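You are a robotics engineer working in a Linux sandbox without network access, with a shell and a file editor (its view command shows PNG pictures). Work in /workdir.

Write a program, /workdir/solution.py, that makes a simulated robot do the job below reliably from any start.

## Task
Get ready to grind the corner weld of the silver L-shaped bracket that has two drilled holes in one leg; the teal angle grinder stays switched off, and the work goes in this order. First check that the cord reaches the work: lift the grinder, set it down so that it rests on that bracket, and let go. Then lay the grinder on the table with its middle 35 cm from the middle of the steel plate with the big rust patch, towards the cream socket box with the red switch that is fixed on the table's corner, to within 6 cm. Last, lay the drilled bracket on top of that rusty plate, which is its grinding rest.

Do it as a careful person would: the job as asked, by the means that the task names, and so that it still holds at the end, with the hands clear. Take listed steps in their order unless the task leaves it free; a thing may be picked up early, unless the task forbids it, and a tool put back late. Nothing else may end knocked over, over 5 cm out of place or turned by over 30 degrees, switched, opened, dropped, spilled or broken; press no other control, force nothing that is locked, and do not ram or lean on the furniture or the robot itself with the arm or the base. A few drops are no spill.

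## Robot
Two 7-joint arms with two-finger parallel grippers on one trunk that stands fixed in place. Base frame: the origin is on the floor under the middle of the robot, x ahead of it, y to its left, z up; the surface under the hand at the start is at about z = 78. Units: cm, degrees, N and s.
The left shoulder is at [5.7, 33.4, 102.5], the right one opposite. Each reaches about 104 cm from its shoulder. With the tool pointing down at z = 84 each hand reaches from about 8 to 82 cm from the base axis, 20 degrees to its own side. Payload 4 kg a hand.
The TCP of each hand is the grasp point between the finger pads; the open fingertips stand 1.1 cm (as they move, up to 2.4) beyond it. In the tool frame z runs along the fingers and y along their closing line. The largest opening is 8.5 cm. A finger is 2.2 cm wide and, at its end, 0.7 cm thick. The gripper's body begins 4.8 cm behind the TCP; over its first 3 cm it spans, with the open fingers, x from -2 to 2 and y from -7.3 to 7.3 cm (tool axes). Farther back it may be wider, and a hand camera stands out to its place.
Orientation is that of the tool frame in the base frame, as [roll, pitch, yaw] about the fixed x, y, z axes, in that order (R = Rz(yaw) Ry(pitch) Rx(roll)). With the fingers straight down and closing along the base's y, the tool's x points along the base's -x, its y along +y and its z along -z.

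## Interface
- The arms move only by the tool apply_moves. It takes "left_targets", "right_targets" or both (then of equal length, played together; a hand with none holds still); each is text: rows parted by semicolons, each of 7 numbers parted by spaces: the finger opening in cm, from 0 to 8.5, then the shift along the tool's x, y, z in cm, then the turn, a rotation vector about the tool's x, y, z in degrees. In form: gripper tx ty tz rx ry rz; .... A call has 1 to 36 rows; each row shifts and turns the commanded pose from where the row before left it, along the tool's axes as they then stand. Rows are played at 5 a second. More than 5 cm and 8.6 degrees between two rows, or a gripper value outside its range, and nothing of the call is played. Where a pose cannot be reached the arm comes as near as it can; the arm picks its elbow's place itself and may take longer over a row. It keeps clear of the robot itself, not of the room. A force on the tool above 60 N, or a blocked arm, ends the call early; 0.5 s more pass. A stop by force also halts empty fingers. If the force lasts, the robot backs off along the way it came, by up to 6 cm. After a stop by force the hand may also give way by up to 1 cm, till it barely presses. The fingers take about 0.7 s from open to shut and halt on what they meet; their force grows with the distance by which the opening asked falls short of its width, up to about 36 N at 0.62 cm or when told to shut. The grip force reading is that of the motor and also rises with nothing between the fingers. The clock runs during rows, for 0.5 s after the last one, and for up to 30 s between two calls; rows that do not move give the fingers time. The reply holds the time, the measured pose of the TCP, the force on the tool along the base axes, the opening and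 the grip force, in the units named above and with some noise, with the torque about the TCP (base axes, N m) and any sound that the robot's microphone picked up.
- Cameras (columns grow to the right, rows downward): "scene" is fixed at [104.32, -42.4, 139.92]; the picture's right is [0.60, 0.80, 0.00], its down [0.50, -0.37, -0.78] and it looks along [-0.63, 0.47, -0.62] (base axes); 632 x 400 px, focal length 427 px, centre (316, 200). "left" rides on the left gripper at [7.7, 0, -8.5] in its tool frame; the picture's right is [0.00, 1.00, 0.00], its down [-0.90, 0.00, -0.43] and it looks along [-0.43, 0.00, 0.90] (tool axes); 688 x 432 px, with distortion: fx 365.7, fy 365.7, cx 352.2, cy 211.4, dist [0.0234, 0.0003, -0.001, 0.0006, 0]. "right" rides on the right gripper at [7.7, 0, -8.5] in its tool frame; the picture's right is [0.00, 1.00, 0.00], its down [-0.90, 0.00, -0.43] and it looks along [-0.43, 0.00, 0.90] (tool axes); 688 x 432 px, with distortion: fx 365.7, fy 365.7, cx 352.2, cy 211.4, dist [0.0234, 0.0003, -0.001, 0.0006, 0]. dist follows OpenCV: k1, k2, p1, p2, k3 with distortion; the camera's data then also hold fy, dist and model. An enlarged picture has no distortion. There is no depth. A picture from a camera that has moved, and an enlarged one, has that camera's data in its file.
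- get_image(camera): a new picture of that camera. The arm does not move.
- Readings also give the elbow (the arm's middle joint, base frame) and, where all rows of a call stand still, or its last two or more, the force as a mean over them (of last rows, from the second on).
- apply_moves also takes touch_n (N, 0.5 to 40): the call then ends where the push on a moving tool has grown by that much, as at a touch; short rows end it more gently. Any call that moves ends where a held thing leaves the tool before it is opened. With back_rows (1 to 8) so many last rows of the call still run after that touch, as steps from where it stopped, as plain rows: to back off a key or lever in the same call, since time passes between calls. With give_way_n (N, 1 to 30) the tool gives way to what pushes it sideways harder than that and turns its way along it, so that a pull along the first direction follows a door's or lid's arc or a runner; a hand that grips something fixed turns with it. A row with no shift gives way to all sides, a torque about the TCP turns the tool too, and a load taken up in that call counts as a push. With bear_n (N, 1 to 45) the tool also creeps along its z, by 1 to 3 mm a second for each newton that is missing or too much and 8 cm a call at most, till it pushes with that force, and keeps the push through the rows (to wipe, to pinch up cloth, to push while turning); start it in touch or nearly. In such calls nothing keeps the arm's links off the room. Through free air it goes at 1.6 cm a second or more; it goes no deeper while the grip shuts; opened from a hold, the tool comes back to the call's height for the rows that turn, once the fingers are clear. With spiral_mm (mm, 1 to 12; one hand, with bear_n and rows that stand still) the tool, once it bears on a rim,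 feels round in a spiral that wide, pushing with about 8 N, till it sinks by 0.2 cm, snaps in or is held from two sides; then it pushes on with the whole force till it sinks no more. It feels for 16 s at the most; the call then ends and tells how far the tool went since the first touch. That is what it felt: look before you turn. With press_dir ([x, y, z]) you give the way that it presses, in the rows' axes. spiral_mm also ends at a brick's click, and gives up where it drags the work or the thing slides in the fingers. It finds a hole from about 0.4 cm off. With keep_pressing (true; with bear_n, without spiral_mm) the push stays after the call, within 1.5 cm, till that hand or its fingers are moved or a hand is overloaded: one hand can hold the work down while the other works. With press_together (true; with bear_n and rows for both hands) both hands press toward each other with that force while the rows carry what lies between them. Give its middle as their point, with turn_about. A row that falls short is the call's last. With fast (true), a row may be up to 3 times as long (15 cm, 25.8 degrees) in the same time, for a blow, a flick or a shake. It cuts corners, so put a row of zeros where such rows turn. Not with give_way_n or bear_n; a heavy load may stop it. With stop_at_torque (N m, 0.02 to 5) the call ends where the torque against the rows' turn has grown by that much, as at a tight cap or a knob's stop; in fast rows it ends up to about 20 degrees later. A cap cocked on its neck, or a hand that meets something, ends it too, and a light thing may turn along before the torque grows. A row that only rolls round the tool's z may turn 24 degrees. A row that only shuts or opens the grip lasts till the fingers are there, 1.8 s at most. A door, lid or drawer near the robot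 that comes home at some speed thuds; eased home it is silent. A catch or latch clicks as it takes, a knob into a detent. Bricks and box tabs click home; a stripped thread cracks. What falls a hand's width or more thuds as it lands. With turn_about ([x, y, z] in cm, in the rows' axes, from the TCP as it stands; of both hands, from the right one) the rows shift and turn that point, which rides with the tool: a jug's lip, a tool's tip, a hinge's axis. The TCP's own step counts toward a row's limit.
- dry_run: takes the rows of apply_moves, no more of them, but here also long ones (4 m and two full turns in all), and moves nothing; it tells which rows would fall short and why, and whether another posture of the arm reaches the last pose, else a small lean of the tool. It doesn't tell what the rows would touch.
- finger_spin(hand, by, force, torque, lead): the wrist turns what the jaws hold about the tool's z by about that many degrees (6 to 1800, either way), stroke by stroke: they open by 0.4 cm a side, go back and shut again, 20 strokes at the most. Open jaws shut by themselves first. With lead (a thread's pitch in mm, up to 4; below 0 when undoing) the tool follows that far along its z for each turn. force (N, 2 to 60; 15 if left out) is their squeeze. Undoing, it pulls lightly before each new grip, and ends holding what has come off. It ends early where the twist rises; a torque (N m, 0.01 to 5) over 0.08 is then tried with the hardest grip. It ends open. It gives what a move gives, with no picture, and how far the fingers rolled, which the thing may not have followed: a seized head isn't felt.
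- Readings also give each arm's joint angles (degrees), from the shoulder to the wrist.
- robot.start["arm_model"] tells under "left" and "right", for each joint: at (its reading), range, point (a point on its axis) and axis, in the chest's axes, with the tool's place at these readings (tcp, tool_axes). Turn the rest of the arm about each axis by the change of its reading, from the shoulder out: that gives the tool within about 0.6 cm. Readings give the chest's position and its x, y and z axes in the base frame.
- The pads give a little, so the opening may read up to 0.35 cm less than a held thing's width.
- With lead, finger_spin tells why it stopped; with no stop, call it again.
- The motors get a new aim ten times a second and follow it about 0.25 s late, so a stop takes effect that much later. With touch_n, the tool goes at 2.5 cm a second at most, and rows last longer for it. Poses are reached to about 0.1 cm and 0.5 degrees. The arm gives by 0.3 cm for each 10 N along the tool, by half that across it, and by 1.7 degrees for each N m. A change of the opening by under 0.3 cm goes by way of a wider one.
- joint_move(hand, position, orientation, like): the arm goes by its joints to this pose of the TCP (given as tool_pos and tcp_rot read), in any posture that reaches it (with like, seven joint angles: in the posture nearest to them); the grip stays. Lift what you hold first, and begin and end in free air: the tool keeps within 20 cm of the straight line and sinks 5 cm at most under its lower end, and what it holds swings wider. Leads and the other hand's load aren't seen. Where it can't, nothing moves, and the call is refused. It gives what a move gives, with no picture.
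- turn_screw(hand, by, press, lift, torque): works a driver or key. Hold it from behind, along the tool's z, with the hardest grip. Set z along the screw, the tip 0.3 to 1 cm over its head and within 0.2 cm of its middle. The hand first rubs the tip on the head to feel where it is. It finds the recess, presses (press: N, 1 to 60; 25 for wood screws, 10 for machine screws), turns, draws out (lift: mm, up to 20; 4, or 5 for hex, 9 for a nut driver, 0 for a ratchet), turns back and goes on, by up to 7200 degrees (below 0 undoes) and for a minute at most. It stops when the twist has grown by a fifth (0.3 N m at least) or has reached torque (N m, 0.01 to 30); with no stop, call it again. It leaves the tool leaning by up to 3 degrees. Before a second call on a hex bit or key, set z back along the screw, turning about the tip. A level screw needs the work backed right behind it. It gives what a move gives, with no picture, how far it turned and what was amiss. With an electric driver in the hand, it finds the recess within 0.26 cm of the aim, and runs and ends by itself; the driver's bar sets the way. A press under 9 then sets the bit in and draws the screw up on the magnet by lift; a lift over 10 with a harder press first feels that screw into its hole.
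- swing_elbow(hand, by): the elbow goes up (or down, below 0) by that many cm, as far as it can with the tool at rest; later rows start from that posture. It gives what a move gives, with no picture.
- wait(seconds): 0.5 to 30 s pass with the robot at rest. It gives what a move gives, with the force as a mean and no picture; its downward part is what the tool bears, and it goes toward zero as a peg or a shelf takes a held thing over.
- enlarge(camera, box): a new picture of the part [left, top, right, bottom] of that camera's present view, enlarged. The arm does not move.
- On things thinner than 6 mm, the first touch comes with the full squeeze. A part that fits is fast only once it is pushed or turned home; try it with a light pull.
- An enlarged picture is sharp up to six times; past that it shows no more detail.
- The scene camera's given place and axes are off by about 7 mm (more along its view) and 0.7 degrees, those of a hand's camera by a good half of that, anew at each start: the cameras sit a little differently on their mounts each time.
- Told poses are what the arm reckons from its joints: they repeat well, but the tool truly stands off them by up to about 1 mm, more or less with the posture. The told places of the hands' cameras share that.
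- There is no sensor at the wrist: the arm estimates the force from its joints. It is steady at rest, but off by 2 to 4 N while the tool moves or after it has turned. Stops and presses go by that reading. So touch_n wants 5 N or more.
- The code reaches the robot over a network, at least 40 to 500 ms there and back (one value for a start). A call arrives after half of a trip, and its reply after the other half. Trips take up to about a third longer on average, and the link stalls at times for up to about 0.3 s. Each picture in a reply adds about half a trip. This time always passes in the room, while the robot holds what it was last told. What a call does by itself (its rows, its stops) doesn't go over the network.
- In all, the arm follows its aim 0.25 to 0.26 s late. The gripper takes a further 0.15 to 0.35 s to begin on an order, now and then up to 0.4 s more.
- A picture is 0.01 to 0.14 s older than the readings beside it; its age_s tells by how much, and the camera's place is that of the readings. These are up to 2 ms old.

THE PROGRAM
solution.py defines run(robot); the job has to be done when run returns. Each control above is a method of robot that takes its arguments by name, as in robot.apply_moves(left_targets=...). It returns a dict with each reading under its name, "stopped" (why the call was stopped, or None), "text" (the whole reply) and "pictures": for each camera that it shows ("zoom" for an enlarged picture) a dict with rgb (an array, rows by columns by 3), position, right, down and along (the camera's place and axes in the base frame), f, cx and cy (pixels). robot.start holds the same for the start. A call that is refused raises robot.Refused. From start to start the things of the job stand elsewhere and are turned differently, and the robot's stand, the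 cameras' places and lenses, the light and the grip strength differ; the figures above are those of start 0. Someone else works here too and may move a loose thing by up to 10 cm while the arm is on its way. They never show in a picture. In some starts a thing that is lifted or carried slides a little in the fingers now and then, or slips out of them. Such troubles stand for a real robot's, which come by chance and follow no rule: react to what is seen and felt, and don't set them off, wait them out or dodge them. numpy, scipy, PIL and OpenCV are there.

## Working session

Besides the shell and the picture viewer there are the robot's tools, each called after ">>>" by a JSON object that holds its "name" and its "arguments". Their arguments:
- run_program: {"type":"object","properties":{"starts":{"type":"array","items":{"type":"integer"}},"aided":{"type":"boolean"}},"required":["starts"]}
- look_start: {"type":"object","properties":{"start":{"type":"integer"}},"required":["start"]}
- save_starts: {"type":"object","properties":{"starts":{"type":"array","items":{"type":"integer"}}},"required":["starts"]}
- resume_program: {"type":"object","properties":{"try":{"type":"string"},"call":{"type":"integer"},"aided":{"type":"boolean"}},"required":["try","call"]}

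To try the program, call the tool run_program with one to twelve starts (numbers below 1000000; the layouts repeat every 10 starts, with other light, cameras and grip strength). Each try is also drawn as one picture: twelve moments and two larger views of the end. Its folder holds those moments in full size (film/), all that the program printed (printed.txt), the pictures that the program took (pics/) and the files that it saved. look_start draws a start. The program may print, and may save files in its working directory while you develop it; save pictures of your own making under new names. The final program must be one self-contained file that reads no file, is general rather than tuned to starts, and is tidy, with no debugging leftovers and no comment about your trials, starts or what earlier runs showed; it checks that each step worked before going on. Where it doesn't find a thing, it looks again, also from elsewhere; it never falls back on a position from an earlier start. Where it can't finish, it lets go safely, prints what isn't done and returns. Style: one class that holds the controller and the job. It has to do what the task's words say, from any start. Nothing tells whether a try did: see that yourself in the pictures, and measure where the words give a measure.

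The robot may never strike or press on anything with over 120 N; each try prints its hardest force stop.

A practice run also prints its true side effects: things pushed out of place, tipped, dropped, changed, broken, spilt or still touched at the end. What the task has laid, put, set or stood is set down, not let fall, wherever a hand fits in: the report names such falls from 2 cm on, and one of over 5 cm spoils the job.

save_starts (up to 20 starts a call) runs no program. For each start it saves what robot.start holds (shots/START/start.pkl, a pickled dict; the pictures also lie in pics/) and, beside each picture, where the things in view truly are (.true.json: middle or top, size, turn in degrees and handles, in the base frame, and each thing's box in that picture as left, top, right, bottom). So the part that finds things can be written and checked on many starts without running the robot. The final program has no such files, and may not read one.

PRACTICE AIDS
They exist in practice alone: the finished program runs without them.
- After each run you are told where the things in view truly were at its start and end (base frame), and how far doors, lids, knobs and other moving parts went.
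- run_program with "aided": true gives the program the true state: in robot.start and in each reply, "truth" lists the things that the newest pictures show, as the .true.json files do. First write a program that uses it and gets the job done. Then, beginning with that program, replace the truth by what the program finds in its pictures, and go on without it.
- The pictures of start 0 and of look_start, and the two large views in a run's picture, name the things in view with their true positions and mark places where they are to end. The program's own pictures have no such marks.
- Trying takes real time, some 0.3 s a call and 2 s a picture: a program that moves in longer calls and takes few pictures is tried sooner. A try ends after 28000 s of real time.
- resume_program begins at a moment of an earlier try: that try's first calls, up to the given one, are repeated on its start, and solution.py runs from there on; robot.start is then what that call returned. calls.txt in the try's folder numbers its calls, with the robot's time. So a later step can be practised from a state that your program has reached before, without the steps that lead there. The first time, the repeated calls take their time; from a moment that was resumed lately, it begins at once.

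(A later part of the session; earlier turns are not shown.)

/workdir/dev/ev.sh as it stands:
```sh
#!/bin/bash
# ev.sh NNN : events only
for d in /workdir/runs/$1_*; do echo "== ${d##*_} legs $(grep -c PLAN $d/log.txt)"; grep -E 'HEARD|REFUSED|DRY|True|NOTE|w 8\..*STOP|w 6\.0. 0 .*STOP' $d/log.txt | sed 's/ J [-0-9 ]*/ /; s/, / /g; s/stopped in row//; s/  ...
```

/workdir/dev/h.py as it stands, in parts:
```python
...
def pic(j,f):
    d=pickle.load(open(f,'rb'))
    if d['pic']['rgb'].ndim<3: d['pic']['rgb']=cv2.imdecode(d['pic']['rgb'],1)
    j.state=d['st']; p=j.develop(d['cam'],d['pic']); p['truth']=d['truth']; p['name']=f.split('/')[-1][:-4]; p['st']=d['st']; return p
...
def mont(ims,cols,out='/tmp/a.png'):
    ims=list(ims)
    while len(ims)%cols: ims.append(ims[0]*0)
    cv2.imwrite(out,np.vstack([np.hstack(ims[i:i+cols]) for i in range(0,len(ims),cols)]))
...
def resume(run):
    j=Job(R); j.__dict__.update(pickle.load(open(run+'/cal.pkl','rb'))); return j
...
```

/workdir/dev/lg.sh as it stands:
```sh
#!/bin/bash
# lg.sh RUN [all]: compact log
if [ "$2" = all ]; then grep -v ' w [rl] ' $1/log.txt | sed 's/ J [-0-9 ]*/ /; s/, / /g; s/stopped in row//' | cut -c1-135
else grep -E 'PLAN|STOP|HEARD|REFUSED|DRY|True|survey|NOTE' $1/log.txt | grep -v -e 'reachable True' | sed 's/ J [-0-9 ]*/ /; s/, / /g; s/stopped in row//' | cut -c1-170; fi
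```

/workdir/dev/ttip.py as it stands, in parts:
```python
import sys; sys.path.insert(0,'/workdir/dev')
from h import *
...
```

>>> {"name": "run_program", "arguments": {"starts": [503,510,511,512,513,514,515,516,517,518,519]}}

```text
start 503: the program ran to its end; ended at 454 s after 217 calls; force stops 0; side effects: none; picture: runs/033_start503/film.png
truly, at the start (base frame, cm): angle grinder middle [70.2, -28.1, 81.3], turned 57.0 degrees; drilled steel bracket middle [38.5, 10.0, 79.3], turned -83.0 degrees; work table top [65.0, 5.0, 78.0], turned -90.0 degrees; rusty base plate middle [62.1, 14.6, 78.4], turned -90.0 degrees; fine grinding disc middle [55.0, -55.0, 78.9], turned -90.0 degrees; weld spatter middle [43.0, 35.9, 78.1], turned -130.0 degrees; steel bracket middle [55.7, 39.1, 79.3], turned -83.0 degrees; weld spatter middle [41.1, 48.5, 78.1], turned -170.0 degrees; fibre sanding disc middle [76.2, -58.5, 78.1], turned -90.0 degrees
truly, at the end (base frame, cm): angle grinder middle [77.8, -16.8, 81.3], turned -29.0 degrees; drilled steel bracket middle [65.0, 10.9, 80.0], turned 0.0 degrees; work table top [65.0, 5.0, 78.0], turned -90.0 degrees; rusty base plate middle [62.1, 14.6, 78.4], turned -90.0 degrees; steel bracket middle [55.7, 39.1, 79.3], turned -83.0 degrees; weld spatter middle [43.0, 35.9, 78.1], turned -130.0 degrees; fine grinding disc middle [55.0, -55.0, 78.9], turned -90.0 degrees; steel bracket middle [57.0, 63.9, 79.3], turned -70.0 degrees
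truly, parts that move: grinder switch slides from 0 (shut) to 10 (open) mm: -0 at the start, -0 to -0 on the way, -0 at the end; spindle lock button slides from 0 (shut) to 4 (open) mm: -0 at the start, -0 to -0 on the way, -0 at the end
The job is done.

start 510: the program ran to its end; ended at 339 s after 139 calls; force stops 0; side effects: none; picture: runs/033_start510/film.png
truly, at the start (base frame, cm): angle grinder middle [66.9, -15.7, 81.3], turned -82.0 degrees; drilled steel bracket middle [33.5, 10.0, 79.3], turned -83.0 degrees; work table top [60.0, 5.0, 78.0], turned -90.0 degrees; rusty base plate middle [57.3, 18.1, 78.4], turned -90.0 degrees; coarse grinding disc middle [68.5, -27.0, 86.3], turned -82.0 degrees; grinder switch middle [63.9, -18.3, 81.0], slid to -0.0 (shut 0.0, open 1.0); steel bracket middle [50.7, 39.1, 79.3], turned -83.0 degrees; fine grinding disc middle [50.0, -55.0, 78.9], turned -90.0 degrees
truly, at the end (base frame, cm): angle grinder middle [71.9, -13.3, 81.3], turned -26.0 degrees; drilled steel bracket middle [60.4, 14.8, 80.0], turned 0.0 degrees; work table top [60.0, 5.0, 78.0], turned -90.0 degrees; rusty base plate middle [57.3, 18.1, 78.4], turned -90.0 degrees; steel bracket middle [50.7, 39.1, 79.3], turned -83.0 degrees; fine grinding disc middle [50.0, -55.0, 78.9], turned -90.0 degrees; weld spatter middle [38.0, 35.9, 78.1], turned -130.0 degrees; steel bracket middle [52.0, 63.9, 79.3], turned -70.0 degrees
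truly, parts that move: grinder switch slides from 0 (shut) to 10 (open) mm: -0 at the start, -0 to -0 on the way, -0 at the end
The job is done.

start 511: the program ran to its end; ended at 477 s after 204 calls; force stops 0; side effects: none; picture: runs/033_start511/film.png
truly, at the start (base frame, cm): angle grinder middle [79.5, -20.0, 81.3], turned 177.0 degrees; drilled steel bracket middle [33.5, 15.0, 79.3], turned -83.0 degrees; work table top [60.0, 10.0, 78.0], turned -90.0 degrees; rusty base plate middle [57.1, 17.4, 78.4], turned -90.0 degrees; fine grinding disc middle [50.0, -50.0, 78.9], turned -90.0 degrees; weld spatter middle [38.0, 40.9, 78.1], turned -130.0 degrees; steel bracket middle [50.7, 44.1, 79.3], turned -83.0 degrees; fibre sanding disc middle [71.2, -53.5, 78.1], turned -90.0 degrees; weld spatter middle [36.1, 53.5, 78.1], turned -170.0 degrees; fibre sanding disc middle [73.2, -48.2, 78.2], turned -60.0 degrees; fibre sanding disc middle [74.0, -49.1, 78.4], turned -20.0 degrees
truly, at the end (base frame, cm): angle grinder middle [73.2, -13.8, 81.3], turned 71.0 degrees; drilled steel bracket middle [59.9, 13.8, 80.0], turned 0.0 degrees; work table top [60.0, 10.0, 78.0], turned -90.0 degrees; rusty base plate middle [57.1, 17.4, 78.4], turned -90.0 degrees; steel bracket middle [50.7, 44.1, 79.3], turned -83.0 degrees; fine grinding disc middle [49.4, -49.7, 78.9], turned -71.0 degrees; weld spatter middle [38.0, 40.9, 78.1], turned -130.0 degrees; steel bracket middle [52.0, 68.9, 79.3], turned -70.0 degrees
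truly, parts that move: grinder switch slides from 0 (shut) to 10 (open) mm: -0 at the start, -0 to -0 on the way, -0 at the end; socket switch turns from -10 (shut) to 10 (open) degrees: 10 at the start, 10 to 10 on the way, 10 at the end; spindle lock button slides from 0 (shut) to 4 (open) mm: -0 at the start, -0 to -0 on the way, -0 at the end
The job is done.

start 512: the program ran to its end; ended at 432 s after 230 calls; force stops 0; side effects: none; picture: runs/033_start512/film.png
truly, at the start (base frame, cm): angle grinder middle [64.1, -23.1, 81.3], turned 141.0 degrees; drilled steel bracket middle [43.5, 10.0, 79.3], turned -83.0 degrees; work table top [70.0, 5.0, 78.0], turned -90.0 degrees; rusty base plate middle [75.3, 7.2, 78.4], turned -90.0 degrees; coarse grinding disc middle [55.3, -15.9, 86.3], turned 141.0 degrees; weld spatter middle [48.0, 35.9, 78.1], turned -130.0 degrees; grinder switch middle [64.5, -19.2, 81.0], slid to -0.0 (shut 0.0, open 1.0); steel bracket middle [60.7, 39.1, 79.3], turned -83.0 degrees; weld spatter middle [46.1, 48.5, 78.1], turned -170.0 degrees
truly, at the end (base frame, cm): angle grinder middle [89.6, -24.5, 81.3], turned 10.0 degrees; drilled steel bracket middle [78.2, 3.6, 80.0], turned 0.0 degrees; work table top [70.0, 5.0, 78.0], turned -90.0 degrees; rusty base plate middle [75.3, 7.2, 78.4], turned -90.0 degrees; steel bracket middle [60.7, 39.1, 79.3], turned -83.0 degrees; weld spatter middle [48.0, 35.9, 78.1], turned -130.0 degrees; fine grinding disc middle [60.0, -55.0, 78.9], turned -90.0 degrees; steel bracket middle [62.0, 63.9, 79.3], turned -70.0 degrees
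truly, parts that move: grinder switch slides from 0 (shut) to 10 (open) mm: -0 at the start, -0 to -0 on the way, -0 at the end
The job is done.

start 513: the program ran to its end; ended at 432 s after 214 calls; force stops 0; side effects: none; picture: runs/033_start513/film.png
truly, at the start (base frame, cm): angle grinder middle [70.2, -28.1, 81.3], turned 57.0 degrees; drilled steel bracket middle [38.5, 10.0, 79.3], turned -83.0 degrees; work table top [65.0, 5.0, 78.0], turned -90.0 degrees; rusty base plate middle [62.1, 14.6, 78.4], turned -90.0 degrees; weld spatter middle [43.0, 35.9, 78.1], turned -130.0 degrees; steel bracket middle [55.7, 39.1, 79.3], turned -83.0 degrees; fine grinding disc middle [55.0, -55.0, 78.9], turned -90.0 degrees; weld spatter middle [41.1, 48.5, 78.1], turned -170.0 degrees
truly, at the end (base frame, cm): angle grinder middle [77.3, -16.4, 81.3], turned -27.0 degrees; drilled steel bracket middle [65.2, 11.2, 80.0], turned 0.0 degrees; work table top [65.0, 5.0, 78.0], turned -90.0 degrees; rusty base plate middle [62.1, 14.6, 78.4], turned -90.0 degrees; steel bracket middle [55.7, 39.1, 79.3], turned -83.0 degrees; weld spatter middle [43.0, 35.9, 78.1], turned -130.0 degrees; fine grinding disc middle [55.0, -55.0, 78.9], turned -90.0 degrees; steel bracket middle [57.0, 63.9, 79.3], turned -70.0 degrees
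truly, parts that move: spindle lock button slides from 0 (shut) to 4 (open) mm: -0 at the start, -0 to -0 on the way, -0 at the end; grinder switch slides from 0 (shut) to 10 (open) mm: -0 at the start, -0 to -0 on the way, -0 at the end; socket switch turns from -10 (shut) to 10 (open) degrees: 10 at the start, 10 to 10 on the way, 10 at the end
The job is done.

start 514: the program ran to its end; ended at 389 s after 210 calls; force stops 0; side effects: none; picture: runs/033_start514/film.png
truly, at the start (base frame, cm): angle grinder middle [65.0, -21.6, 81.3], turned 70.0 degrees; drilled steel bracket middle [43.5, 10.0, 79.3], turned -83.0 degrees; work table top [70.0, 5.0, 78.0], turned -90.0 degrees; rusty base plate middle [64.6, 12.7, 78.4], turned -90.0 degrees; weld spatter middle [48.0, 35.9, 78.1], turned -130.0 degrees; steel bracket middle [60.7, 39.1, 79.3], turned -83.0 degrees; coarse grinding disc middle [68.9, -10.8, 86.3], turned 70.0 degrees; grinder switch middle [68.9, -20.6, 81.0], slid to -0.0 (shut 0.0, open 1.0); weld spatter middle [46.1, 48.5, 78.1], turned -170.0 degrees; spindle lock button middle [67.9, -11.0, 78.8], slid to -0.0 (shut 0.0, open 0.4); fine grinding disc middle [60.0, -55.0, 78.9], turned -90.0 degrees
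truly, at the end (base frame, cm): angle grinder middle [81.6, -18.0, 81.3], turned -1.0 degrees; drilled steel bracket middle [67.5, 9.4, 80.0], turned 0.0 degrees; work table top [70.0, 5.0, 78.0], turned -90.0 degrees; rusty base plate middle [64.6, 12.7, 78.4], turned -90.0 degrees; steel bracket middle [60.7, 39.1, 79.3], turned -83.0 degrees; weld spatter middle [48.0, 35.9, 78.1], turned -130.0 degrees; fine grinding disc middle [60.0, -55.0, 78.9], turned -90.0 degrees; steel bracket middle [62.0, 63.9, 79.3], turned -70.0 degrees
truly, parts that move: grinder switch slides from 0 (shut) to 10 (open) mm: -0 at the start, -0 to -0 on the way, -0 at the end; spindle lock button slides from 0 (shut) to 4 (open) mm: -0 at the start, -0 to -0 on the way, -0 at the end
The job is done.

start 515: the program ran to its end; ended at 438 s after 216 calls; force stops 0; side effects: none; picture: runs/033_start515/film.png
truly, at the start (base frame, cm): angle grinder middle [65.4, -34.8, 81.3], turned 9.0 degrees; drilled steel bracket middle [38.5, 10.0, 79.3], turned -83.0 degrees; work table top [65.0, 5.0, 78.0], turned -90.0 degrees; rusty base plate middle [68.0, 13.0, 78.4], turned -90.0 degrees; weld spatter middle [43.0, 35.9, 78.1], turned -130.0 degrees; steel bracket middle [55.7, 39.1, 79.3], turned -83.0 degrees; coarse grinding disc middle [76.7, -33.1, 86.3], turned 9.0 degrees; fine grinding disc middle [55.0, -55.0, 78.9], turned -90.0 degrees
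truly, at the end (base frame, cm): angle grinder middle [81.9, -18.9, 81.3], turned 0.0 degrees; drilled steel bracket middle [70.9, 9.3, 80.0], turned 0.0 degrees; work table top [65.0, 5.0, 78.0], turned -90.0 degrees; rusty base plate middle [68.0, 13.0, 78.4], turned -90.0 degrees; steel bracket middle [55.7, 39.1, 79.3], turned -83.0 degrees; weld spatter middle [43.0, 35.9, 78.1], turned -130.0 degrees; fine grinding disc middle [55.0, -55.0, 78.9], turned -90.0 degrees; steel bracket middle [57.0, 63.9, 79.3], turned -70.0 degrees
truly, parts that move: grinder switch slides from 0 (shut) to 10 (open) mm: -0 at the start, -0 to -0 on the way, -0 at the end
The job is done.

start 516: the program ran to its end; ended at 475 s after 222 calls; force stops 0; side effects: none; picture: runs/033_start516/film.png
truly, at the start (base frame, cm): angle grinder middle [37.8, -45.8, 81.3], turned 91.0 degrees; drilled steel bracket middle [33.5, 10.0, 79.3], turned -83.0 degrees; work table top [60.0, 5.0, 78.0], turned -90.0 degrees; rusty base plate middle [64.8, 3.4, 78.4], turned -90.0 degrees; coarse grinding disc middle [37.6, -34.5, 86.3], turned 91.0 degrees; grinder switch middle [41.1, -43.6, 81.0], slid to -0.0 (shut 0.0, open 1.0); fine grinding disc middle [50.0, -55.0, 78.9], turned -90.0 degrees; fibre sanding disc middle [73.2, -53.2, 78.2], turned -60.0 degrees; fibre sanding disc middle [74.0, -54.1, 78.4], turned -20.0 degrees; fibre sanding disc middle [71.2, -58.5, 78.1], turned -90.0 degrees; small bolt middle [83.5, -45.0, 78.4], turned -90.0 degrees; weld spatter middle [38.0, 35.9, 78.1], turned -130.0 degrees; small bolt middle [87.5, -45.0, 78.4], turned -90.0 degrees; steel bracket middle [50.7, 39.1, 79.3], turned -83.0 degrees
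truly, at the end (base frame, cm): angle grinder middle [79.5, -28.7, 81.3], turned -24.0 degrees; drilled steel bracket middle [67.8, -0.3, 80.0], turned 0.0 degrees; work table top [60.0, 5.0, 78.0], turned -90.0 degrees; rusty base plate middle [64.8, 3.4, 78.4], turned -90.0 degrees; steel bracket middle [50.7, 39.1, 79.3], turned -83.0 degrees; fine grinding disc middle [50.0, -55.0, 78.9], turned -90.0 degrees; weld spatter middle [38.0, 35.9, 78.1], turned -130.0 degrees; steel bracket middle [52.0, 63.9, 79.3], turned -70.0 degrees
truly, parts that move: grinder switch slides from 0 (shut) to 10 (open) mm: -0 at the start, -0 to -0 on the way, -0 at the end
The job is done.

start 517: the program ran to its end; ended at 499 s after 286 calls; force stops 0; side effects: none; picture: runs/033_start517/film.png
truly, at the start (base frame, cm): angle grinder middle [64.9, -21.4, 81.3], turned 82.0 degrees; drilled steel bracket middle [38.5, 10.0, 79.3], turned -83.0 degrees; work table top [65.0, 5.0, 78.0], turned -90.0 degrees; rusty base plate middle [67.3, 9.8, 78.4], turned -90.0 degrees; coarse grinding disc middle [66.4, -10.1, 86.3], turned 82.0 degrees; grinder switch middle [68.5, -19.6, 81.0], slid to -0.0 (shut 0.0, open 1.0); spindle lock button middle [65.4, -10.4, 78.8], slid to -0.0 (shut 0.0, open 0.4); weld spatter middle [43.0, 35.9, 78.1], turned -130.0 degrees; steel bracket middle [55.7, 39.1, 79.3], turned -83.0 degrees; weld spatter middle [41.1, 48.5, 78.1], turned -170.0 degrees; fine grinding disc middle [55.0, -55.0, 78.9], turned -90.0 degrees
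truly, at the end (base frame, cm): angle grinder middle [81.9, -21.7, 81.3], turned 0.0 degrees; drilled steel bracket middle [70.4, 6.4, 80.0], turned 1.0 degrees; work table top [65.0, 5.0, 78.0], turned -90.0 degrees; rusty base plate middle [67.3, 9.8, 78.4], turned -90.0 degrees; steel bracket middle [55.7, 39.1, 79.3], turned -83.0 degrees; weld spatter middle [43.0, 35.9, 78.1], turned -130.0 degrees; fine grinding disc middle [55.0, -55.0, 78.9], turned -90.0 degrees; steel bracket middle [57.0, 63.9, 79.3], turned -70.0 degrees
truly, parts that move: grinder switch slides from 0 (shut) to 10 (open) mm: -0 at the start, -0 to -0 on the way, -0 at the end; spindle lock button slides from 0 (shut) to 4 (open) mm: -0 at the start, -0 to -0 on the way, -0 at the end
The job is done.

start 518: the program ran to its end; ended at 414 s after 198 calls; force stops 0; side effects: none; picture: runs/033_start518/film.png
truly, at the start (base frame, cm): angle grinder middle [28.7, -29.3, 81.3], turned 84.0 degrees; drilled steel bracket middle [33.5, 15.0, 79.3], turned -83.0 degrees; work table top [60.0, 10.0, 78.0], turned -90.0 degrees; rusty base plate middle [57.5, 8.8, 78.4], turned -90.0 degrees; coarse grinding disc middle [30.0, -17.9, 86.3], turned 84.0 degrees; grinder switch middle [32.3, -27.5, 81.0], slid to -0.0 (shut 0.0, open 1.0); fine grinding disc middle [50.0, -50.0, 78.9], turned -90.0 degrees; weld spatter middle [38.0, 40.9, 78.1], turned -130.0 degrees; fibre sanding disc middle [73.2, -48.2, 78.2], turned -60.0 degrees; steel bracket middle [50.7, 44.1, 79.3], turned -83.0 degrees; fibre sanding disc middle [74.0, -49.1, 78.4], turned -20.0 degrees; fibre sanding disc middle [71.2, -53.5, 78.1], turned -90.0 degrees; small bolt middle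 [83.5, -40.0, 78.4], turned -90.0 degrees
truly, at the end (base frame, cm): angle grinder middle [74.9, -20.9, 81.3], turned 44.0 degrees; drilled steel bracket middle [60.5, 5.1, 80.0], turned 0.0 degrees; work table top [60.0, 10.0, 78.0], turned -90.0 degrees; rusty base plate middle [57.5, 8.8, 78.4], turned -90.0 degrees; steel bracket middle [50.7, 44.1, 79.3], turned -83.0 degrees; fine grinding disc middle [50.0, -50.0, 78.9], turned -90.0 degrees; weld spatter middle [38.0, 40.9, 78.1], turned -130.0 degrees; steel bracket middle [52.0, 68.9, 79.3], turned -70.0 degrees
truly, parts that move: grinder switch slides from 0 (shut) to 10 (open) mm: -0 at the start, -0 to -0 on the way, -0 at the end; socket switch turns from -10 (shut) to 10 (open) degrees: 10 at the start, 10 to 10 on the way, 10 at the end; spindle lock button slides from 0 (shut) to 4 (open) mm: -0 at the start, -0 to -0 on the way, -0 at the end
The job is done.

start 519: the program ran to its end; ended at 477 s after 196 calls; force stops 0; side effects: none; picture: runs/033_start519/film.png
truly, at the start (base frame, cm): angle grinder middle [65.0, -33.1, 81.3], turned -156.0 degrees; drilled steel bracket middle [43.5, 10.0, 79.3], turned -83.0 degrees; work table top [70.0, 5.0, 78.0], turned -90.0 degrees; rusty base plate middle [68.8, 5.3, 78.4], turned -90.0 degrees; coarse grinding disc middle [54.6, -37.8, 86.3], turned -156.0 degrees; grinder switch middle [61.6, -31.0, 81.0], slid to -0.0 (shut 0.0, open 1.0); weld spatter middle [48.0, 35.9, 78.1], turned -130.0 degrees; steel bracket middle [60.7, 39.1, 79.3], turned -83.0 degrees; fine grinding disc middle [60.0, -55.0, 78.9], turned -90.0 degrees
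truly, at the end (base frame, cm): angle grinder middle [85.7, -25.1, 81.3], turned 0.0 degrees; drilled steel bracket middle [71.8, 1.9, 80.0], turned 1.0 degrees; work table top [70.0, 5.0, 78.0], turned -90.0 degrees; rusty base plate middle [68.8, 5.3, 78.4], turned -90.0 degrees; steel bracket middle [60.7, 39.1, 79.3], turned -83.0 degrees; weld spatter middle [48.0, 35.9, 78.1], turned -130.0 degrees; fine grinding disc middle [60.0, -55.0, 78.9], turned -90.0 degrees; steel bracket middle [62.0, 63.9, 79.3], turned -70.0 degrees
truly, parts that move: grinder switch slides from 0 (shut) to 10 (open) mm: -0 at the start, -0 to -0 on the way, -0 at the end
The job is done.
```

```bash
cd /workdir; dev/ev.sh 033
```

```text
== start503 legs 5
NOTE changed grinder [0.44 -0.05 -0.53 -0.62 -3.73 0.57]
NOTE changed bracket [-0.18 0.11 -0.67 0.22 1.41 -1.59]
== start510 legs 3
== start511 legs 5
#156 382.9 a r 75.56 -7.16 81.22 70.0 -35.6 F 0 0 1 w 8.51 0 STOP  2
== start512 legs 6
NOTE leg failed
NOTE changed bracket [-0.28 0.35 0.58 0.62 4.52 -1.86]
== start513 legs 5
#129 283.3 a l 53.34 -6.23 81.04 -20.3 -33.0 F -1 1 0 w 8.51 0 STOP  3
== start514 legs 5
NOTE changed bracket [-0.51 0.23 -0.11 8.4 -0.61 0.31]
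== start515 legs 5
== start516 legs 5
NOTE changed grinder [0.64 -0.39 -0.55 1.17 -3.42 -0.07]
#72 188.1 a l 45.24 -6.7 81.76 -0.3 -36.0 F 0 0 0 w 8.52 0 STOP  23
#110 263.3 a l 45.35 9.1 84.42 -33.3 -36.2 F -1 0 1 w 8.52 0 STOP  23
== start517 legs 8
NOTE leg failed
NOTE leg failed
NOTE leg failed
== start518 legs 5
== start519 legs 5
```

```bash
cd /workdir; cp -r src src_033; grep PLAN runs/033_start511/log.txt; for s in 512 517; do dev/lg.sh runs/033_start$s all | grep -B18 "leg failed" | grep -v -E "stays (plate|bracket)| w 8\.5. 0 $"; echo; done; python3 - <<'P'
import sys; sys.path.insert(0,'/workdir/dev')
from h import *
run='runs/033_start511'; j=resume(run)
fs=sorted(glob.glob(run+'/p*_s.pkl'))[:9]
ims=[]
for f in fs:
    im=cv2.resize(pic(j,f)['rgb'][100:,:480,::-1],(560,350)); cv2.putText(im,f[-10:],(4,16),0,.55,(0,255,255),1); ims.append(im)
mont(ims,3)
P
```

```text
PLAN grinder 139.39 r3s>[38, -2, 462] | l0A>[41, 18, 124]
PLAN grinder 52.57 l0A>[41, 18, 124]
PLAN grinder 100.27 l0A>[38, 2, 467] | r0A>[59, -16, 437] r0s>[73, -14, 70]
PLAN grinder 54.54 r0A>[59, -16, 437] r0s>[73, -14, 70]
PLAN bracket 39.08 l3A>[50, 26, 270]
  find grinder [64.21 -23.14 77.92 140.55 0.01 -0.92] 0.97/52
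  stays grinder 0.87 55.2
#37 98.8 a r 58.31 -18.33 81.36 140.8 -36.1 F -2 -3 -1 w 7.58 22 
#38 101.8 a r 52.25 -18.26 81.36 141.3 -36.0 F 3 1 -7 w 7.58 22 
#39 103.4 a r 52.28 -18.23 82.72 141.6 -34.2 F 3 0 -5 w 7.58 22 
#40 104.8 a r 52.14 -18.28 83.04 140.4 -33.7 F -1 1 -13 w 7.58 22 STOP  2 (right hand): the force 
#41 107.1 a r 52.26 -18.2 82.72 140.8 -33.7 F -2 -2 0 w 7.58 21 STOP  8 (right hand): the force 
#43 109.1 a r 52.32 -18.23 82.74 140.9 -33.7 F -1 -3 8 w 7.58 22 
  find grinder [58.14 -23.05 77.95 140.58 0.12 0.16] 0.91/211
NOTE leg failed

  stays grinder 0.95 49.2
#37 97.7 a r 65.93 -13.77 81.51 82.3 -36.2 F -4 0 1 w 7.6 23 
#38 99.3 a r 65.01 -14.28 81.53 67.6 -36.0 F 2 -2 -2 w 7.6 22 
#39 101.0 a r 64.93 -14.23 82.51 67.3 -35.2 F 0 -1 -12 w 7.6 23 
#40 103.7 a r 64.87 -14.39 84.39 67.4 -31.9 F -1 0 -18 w 7.6 23 
  stays grinder 0.92 61.8
hold [0.0 0.0 0.0 0.0 0.0 0.0] 
#43 106.7 a r 61.85 -12.6 84.12 56.2 -33.1 F 1 0 0 w 7.92 0 STOP  9 (right hand): the force 
#44 108.4 a r 61.76 -12.57 84.0 56.7 -33.4 F 1 0 0 w 7.64 22 STOP  6 (right hand): the force 
  find grinder [58.6 -17.67 78.05 57.41 0.24 0.23] 0.96/219
NOTE leg failed
--
  find grinder [43.29 -5.34 78.02 -3.82 0.13 0.04] 0.88/55
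  stays grinder 0.92 48.0
#102 201.9 a l 50.77 -5.9 81.49 -4.0 -35.7 F 1 -2 0 w 7.6 23 
#103 203.7 a l 50.77 -5.88 82.76 -4.2 -34.5 F 1 -1 -19 w 7.6 23 
#104 206.4 a l 51.02 -5.77 86.88 -3.6 -32.0 F 0 2 2 w 4.64 2 STOP  8 (left hand): the force  
  find grinder [47.45 -6.44 78.1 -8.91 0.47 -0.39] 0.98/217
NOTE leg failed
--
  stays grinder 0.92 55.2
#199 368.1 a r 53.67 -8.19 81.51 -13.3 -36.2 F -2 -1 0 w 7.6 23 
#200 369.8 a r 53.75 -8.19 82.87 -13.2 -35.7 F 2 0 -20 w 7.6 22 
#201 370.8 a r 53.57 -7.89 83.87 -12.9 -31.7 F -2 -1 -18 w 7.6 23 
  stays grinder 0.65 55.8
  find grinder [46.15 -6.66 80.57 -9.94 2.88 0.88] 0.88/58
hold [0.0 0.0 0.0 0.0 0.0 0.0] 
#204 376.6 a r 60.73 -15.1 84.23 -13.6 -32.4 F 0 -1 2 w 7.85 0 STOP  21 (right hand): the forc 
#205 378.0 a r 60.63 -15.22 84.16 -13.4 -32.9 F -4 -1 0 w 7.6 22 STOP  4 (right hand): the force 
  find grinder [54.93 -13.87 77.98 -12.66 0.16 0.37] 0.96/217
NOTE leg failed
```

View /tmp/a.png

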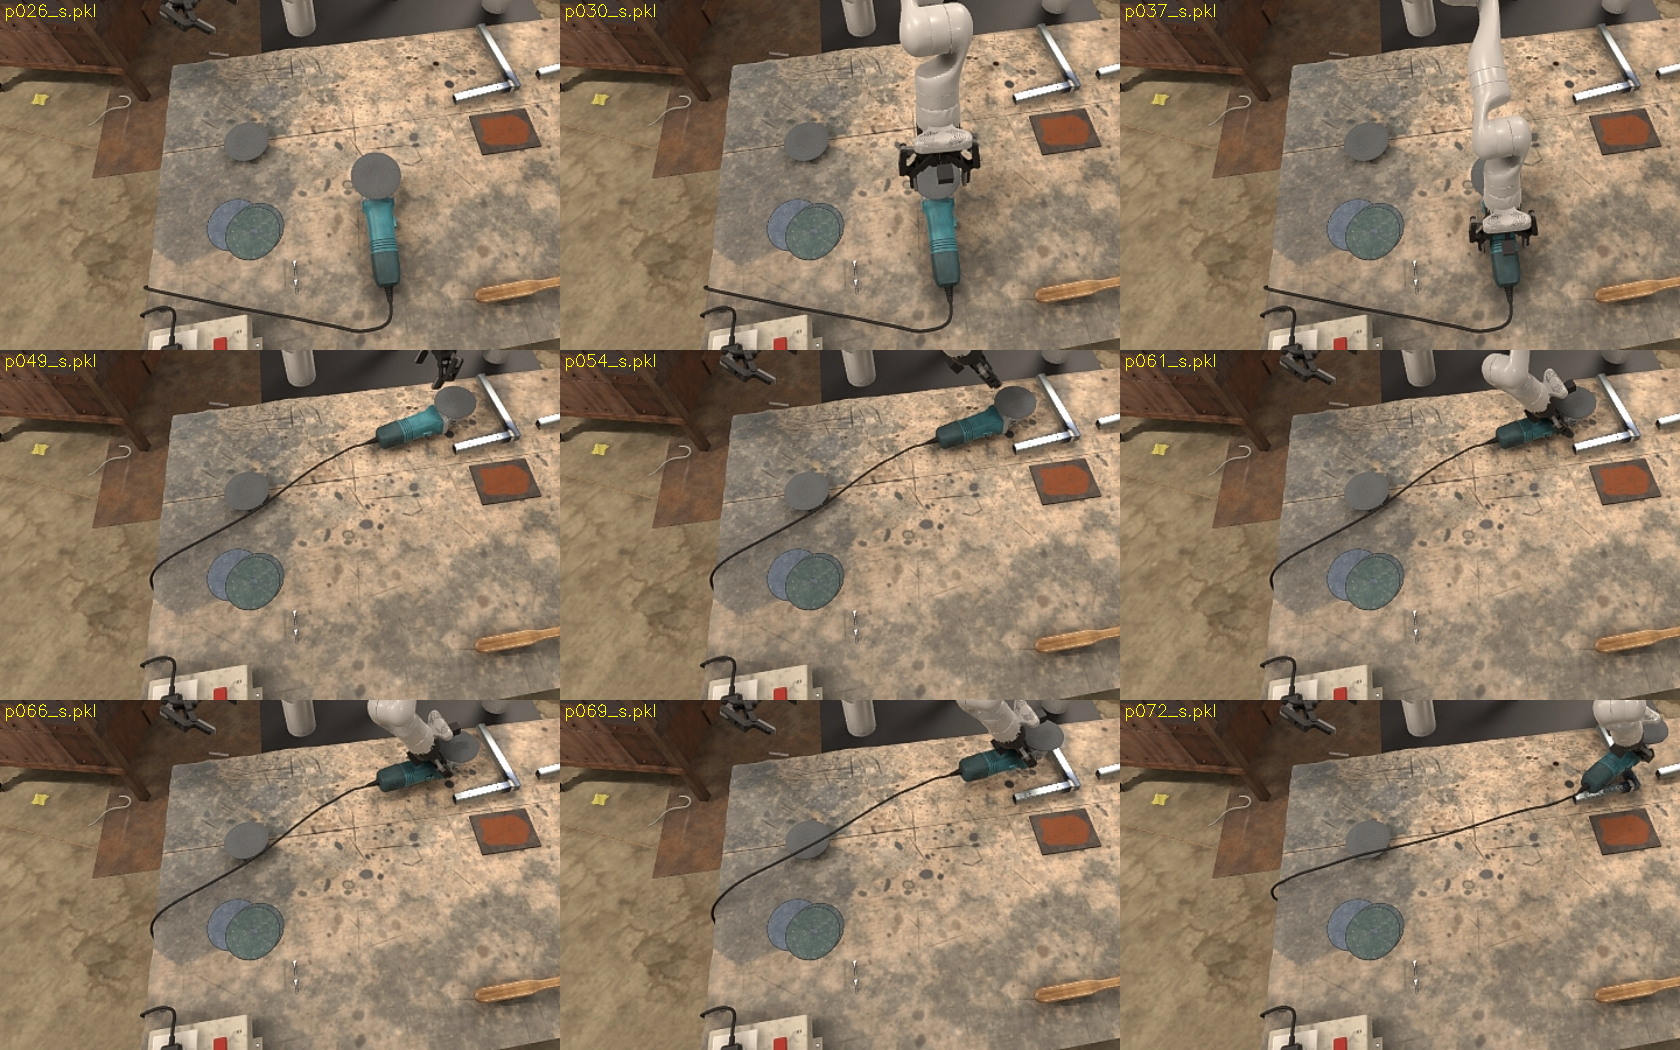

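>>> {"name": "run_program", "arguments": {"starts": [521,531,541,551,561]}}

```text
start 521: the program ran to its end; ended at 412 s after 188 calls; force stops 0; side effects: none; picture: runs/034_start521/film.png
truly, at the start (base frame, cm): angle grinder middle [79.5, -20.0, 81.3], turned 177.0 degrees; drilled steel bracket middle [33.5, 15.0, 79.3], turned -83.0 degrees; work table top [60.0, 10.0, 78.0], turned -90.0 degrees; rusty base plate middle [57.1, 17.4, 78.4], turned -90.0 degrees; fine grinding disc middle [50.0, -50.0, 78.9], turned -90.0 degrees; fibre sanding disc middle [71.2, -53.5, 78.1], turned -90.0 degrees; weld spatter middle [38.0, 40.9, 78.1], turned -130.0 degrees; fibre sanding disc middle [73.2, -48.2, 78.2], turned -60.0 degrees; fibre sanding disc middle [74.0, -49.1, 78.4], turned -20.0 degrees; steel bracket middle [50.7, 44.1, 79.3], turned -83.0 degrees
truly, at the end (base frame, cm): angle grinder middle [72.8, -13.6, 81.6], turned 1.0 degrees; drilled steel bracket middle [60.1, 13.6, 80.0], turned 0.0 degrees; work table top [60.0, 10.0, 78.0], turned -90.0 degrees; rusty base plate middle [57.1, 17.4, 78.4], turned -90.0 degrees; steel bracket middle [50.7, 44.1, 79.3], turned -83.0 degrees; fine grinding disc middle [50.0, -50.0, 78.9], turned -90.0 degrees; weld spatter middle [38.0, 40.9, 78.1], turned -130.0 degrees; steel bracket middle [52.0, 68.9, 79.3], turned -70.0 degrees
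truly, parts that move: grinder switch slides from 0 (shut) to 10 (open) mm: -0 at the start, -0 to -0 on the way, 0 at the end; socket switch turns from -10 (shut) to 10 (open) degrees: 10 at the start, 10 to 10 on the way, 10 at the end
The job is done.

start 531: the program ran to its end; ended at 452 s after 200 calls; force stops 0; side effects: none; picture: runs/034_start531/film.png
truly, at the start (base frame, cm): angle grinder middle [79.5, -20.0, 81.3], turned 177.0 degrees; drilled steel bracket middle [33.5, 15.0, 79.3], turned -83.0 degrees; work table top [60.0, 10.0, 78.0], turned -90.0 degrees; rusty base plate middle [57.1, 17.4, 78.4], turned -90.0 degrees; coarse grinding disc middle [68.1, -19.4, 86.3], turned 177.0 degrees; grinder switch middle [77.5, -16.6, 81.0], slid to -0.0 (shut 0.0, open 1.0); steel bracket middle [50.7, 44.1, 79.3], turned -83.0 degrees; fine grinding disc middle [50.0, -50.0, 78.9], turned -90.0 degrees; fibre sanding disc middle [73.2, -48.2, 78.2], turned -60.0 degrees; fibre sanding disc middle [74.0, -49.1, 78.4], turned -20.0 degrees; small bolt middle [83.5, -40.0, 78.4], turned -90.0 degrees; fibre sanding disc middle [71.2, -53.5, 78.1], turned -90.0 degrees
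truly, at the end (base frame, cm): angle grinder middle [73.1, -13.8, 81.3], turned 71.0 degrees; drilled steel bracket middle [60.1, 13.7, 80.0], turned 0.0 degrees; work table top [60.0, 10.0, 78.0], turned -90.0 degrees; rusty base plate middle [57.1, 17.4, 78.4], turned -90.0 degrees; steel bracket middle [50.7, 44.1, 79.3], turned -83.0 degrees; fine grinding disc middle [49.4, -49.7, 78.9], turned -74.0 degrees; weld spatter middle [38.0, 40.9, 78.1], turned -130.0 degrees; steel bracket middle [52.0, 68.9, 79.3], turned -70.0 degrees
truly, parts that move: grinder switch slides from 0 (shut) to 10 (open) mm: -0 at the start, -0 to -0 on the way, -0 at the end; socket switch turns from -10 (shut) to 10 (open) degrees: 10 at the start, 10 to 10 on the way, 10 at the end; spindle lock button slides from 0 (shut) to 4 (open) mm: -0 at the start, -0 to -0 on the way, -0 at the end
The job is done.

start 541: the program ran to its end; ended at 573 s after 276 calls; force stops 0; side effects: none; picture: runs/034_start541/film.png
truly, at the start (base frame, cm): angle grinder middle [79.5, -20.0, 81.3], turned 177.0 degrees; drilled steel bracket middle [33.5, 15.0, 79.3], turned -83.0 degrees; work table top [60.0, 10.0, 78.0], turned -90.0 degrees; rusty base plate middle [57.1, 17.4, 78.4], turned -90.0 degrees; fine grinding disc middle [50.0, -50.0, 78.9], turned -90.0 degrees; weld spatter middle [37.9, 40.9, 78.1], turned -130.0 degrees; steel bracket middle [50.7, 44.1, 79.3], turned -83.0 degrees; weld spatter middle [36.1, 53.5, 78.1], turned -170.0 degrees
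truly, at the end (base frame, cm): angle grinder middle [73.2, -13.7, 81.3], turned 80.0 degrees; drilled steel bracket middle [60.0, 13.8, 80.0], turned 0.0 degrees; work table top [60.0, 10.0, 78.0], turned -90.0 degrees; rusty base plate middle [57.1, 17.4, 78.4], turned -90.0 degrees; steel bracket middle [50.7, 44.1, 79.3], turned -83.0 degrees; fine grinding disc middle [46.8, -42.0, 78.9], turned 41.0 degrees; weld spatter middle [37.9, 40.9, 78.1], turned -130.0 degrees; steel bracket middle [51.9, 68.9, 79.3], turned -70.0 degrees
truly, parts that move: grinder switch slides from 0 (shut) to 10 (open) mm: -0 at the start, -0 to -0 on the way, -0 at the end; socket switch turns from -10 (shut) to 10 (open) degrees: 10 at the start, 10 to 10 on the way, 10 at the end; spindle lock button slides from 0 (shut) to 4 (open) mm: -0 at the start, -0 to -0 on the way, -0 at the end
The job is done.

start 551: the program ran to its end; ended at 553 s after 294 calls; force stops 0; side effects: pressed on the robot itself with the arm or base; picture: runs/034_start551/film.png
truly, at the start (base frame, cm): angle grinder middle [79.5, -20.0, 81.3], turned 177.0 degrees; drilled steel bracket middle [33.5, 15.0, 79.3], turned -83.0 degrees; work table top [60.0, 10.0, 78.0], turned -90.0 degrees; rusty base plate middle [57.1, 17.4, 78.4], turned -90.0 degrees; steel bracket middle [50.7, 44.1, 79.3], turned -83.0 degrees; fine grinding disc middle [50.0, -50.0, 78.9], turned -90.0 degrees
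truly, at the end (base frame, cm): angle grinder middle [73.3, -13.6, 81.3], turned 70.0 degrees; drilled steel bracket middle [60.1, 13.8, 80.0], turned 0.0 degrees; work table top [60.0, 10.0, 78.0], turned -90.0 degrees; rusty base plate middle [57.1, 17.4, 78.4], turned -90.0 degrees; steel bracket middle [50.7, 44.1, 79.3], turned -83.0 degrees; fine grinding disc middle [50.0, -50.0, 78.9], turned -90.0 degrees; weld spatter middle [37.9, 40.9, 78.1], turned -130.0 degrees; steel bracket middle [51.9, 68.9, 79.3], turned -70.0 degrees
truly, parts that move: grinder switch slides from 0 (shut) to 10 (open) mm: -0 at the start, -0 to -0 on the way, -0 at the end; socket switch turns from -10 (shut) to 10 (open) degrees: 10 at the start, 10 to 10 on the way, 10 at the end; spindle lock button slides from 0 (shut) to 4 (open) mm: -0 at the start, -0 to -0 on the way, -0 at the end
The job is done.

start 561: the program ran to its end; ended at 446 s after 201 calls; force stops 0; side effects: none; picture: runs/034_start561/film.png
truly, at the start (base frame, cm): angle grinder middle [79.5, -20.0, 81.3], turned 177.0 degrees; drilled steel bracket middle [33.5, 15.0, 79.3], turned -83.0 degrees; work table top [60.0, 10.0, 78.0], turned -90.0 degrees; rusty base plate middle [57.1, 17.4, 78.4], turned -90.0 degrees; fine grinding disc middle [50.0, -50.0, 78.9], turned -90.0 degrees; steel bracket middle [50.7, 44.1, 79.3], turned -83.0 degrees; fibre sanding disc middle [71.2, -53.5, 78.1], turned -90.0 degrees; fibre sanding disc middle [73.2, -48.2, 78.2], turned -60.0 degrees; fibre sanding disc middle [74.0, -49.1, 78.4], turned -20.0 degrees
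truly, at the end (base frame, cm): angle grinder middle [73.3, -13.6, 81.3], turned 70.0 degrees; drilled steel bracket middle [60.0, 13.7, 80.0], turned 0.0 degrees; work table top [60.0, 10.0, 78.0], turned -90.0 degrees; rusty base plate middle [57.1, 17.4, 78.4], turned -90.0 degrees; steel bracket middle [50.7, 44.1, 79.3], turned -83.0 degrees; weld spatter middle [38.0, 40.9, 78.1], turned -130.0 degrees; fine grinding disc middle [54.8, -50.4, 78.9], turned -136.0 degrees; steel bracket middle [52.0, 68.9, 79.3], turned -70.0 degrees
truly, parts that move: grinder switch slides from 0 (shut) to 10 (open) mm: -0 at the start, -0 to -0 on the way, -0 at the end; socket switch turns from -10 (shut) to 10 (open) degrees: 10 at the start, 10 to 10 on the way, 10 at the end; spindle lock button slides from 0 (shut) to 4 (open) mm: -0 at the start, -0 to -0 on the way, -0 at the end
The job is done.
```

```bash
cd /workdir; dev/ev.sh 034; grep -h PLAN runs/034*/log.txt | grep '|'
```

```text
== start521 legs 5
== start531 legs 5
== start541 legs 8
#66 202.2 a l 37.69 5.28 84.32 91.7 -33.1 F 2 1 -1 w 8.04 0 STOP  12
NOTE leg failed
NOTE leg failed
NOTE leg failed
NOTE changed grinder [-0.51 0.8 -0.45 -2.6 -2.81 -0.43]
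== start551 legs 7
hold [-0.0 0.0 -0.0 0.0 -0.0 0.0] NOTE abort
NOTE leg failed
#129 272.3 a l 42.22 5.24 83.33 33.3 -33.7 F 0 0 -10 w 7.59 34 HEARD click
#135 279.5 a l 42.63 5.82 83.37 36.3 -34.6 F -4 -3 -6 w 8.51 0 STOP  1
#136 281.1 a l 42.25 5.62 83.4 35.4 -34.8 F 0 -1 2 w 8.51 0 STOP  3
#137 282.0 a l 42.25 5.62 83.4 35.4 -34.8 F -3 1 2 w 8.51 0 STOP  2
NOTE leg failed
== start561 legs 5
#118 279.9 a l 37.29 0.6 81.13 92.6 -35.1 F -2 0 0 w 8.51 0 STOP  2
PLAN grinder 137.71 r3s>[44, -8, 282] | l0A>[39, 19, -38]
PLAN grinder 111.66 l0A>[45, -2, -8] | r0A>[60, -14, -8] r0s>[73, -14, 0]
PLAN grinder 139.17 r3s>[37, -2, 462] | l0A>[41, 18, 123]
PLAN grinder 100.56 l0A>[38, 2, 468] | r0A>[59, -16, 438] r0s>[73, -14, 70]
PLAN grinder 136.77 r3s>[38, -8, 447] | l0A>[41, 18, 124]
PLAN grinder 99.78 l0A>[38, -6, 453] | r0A>[59, -15, 438] r0s>[73, -13, 70]
PLAN grinder 109.33 l0A>[37, 3, 464] | r0A>[61, -15, 419] r0s>[73, -13, 50]
PLAN grinder 137.73 r3s>[44, -8, 282] | l0A>[39, 18, -38]
PLAN grinder 99.17 l0A>[38, 2, 467] | r0A>[59, -16, 437] r0s>[73, -14, 70]
PLAN grinder 139.28 r3s>[38, -2, 462] | l0A>[41, 18, 124]
PLAN grinder 100.5 l0A>[38, -6, 453] | r0A>[59, -12, 438] r0s>[73, -14, 70]
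```

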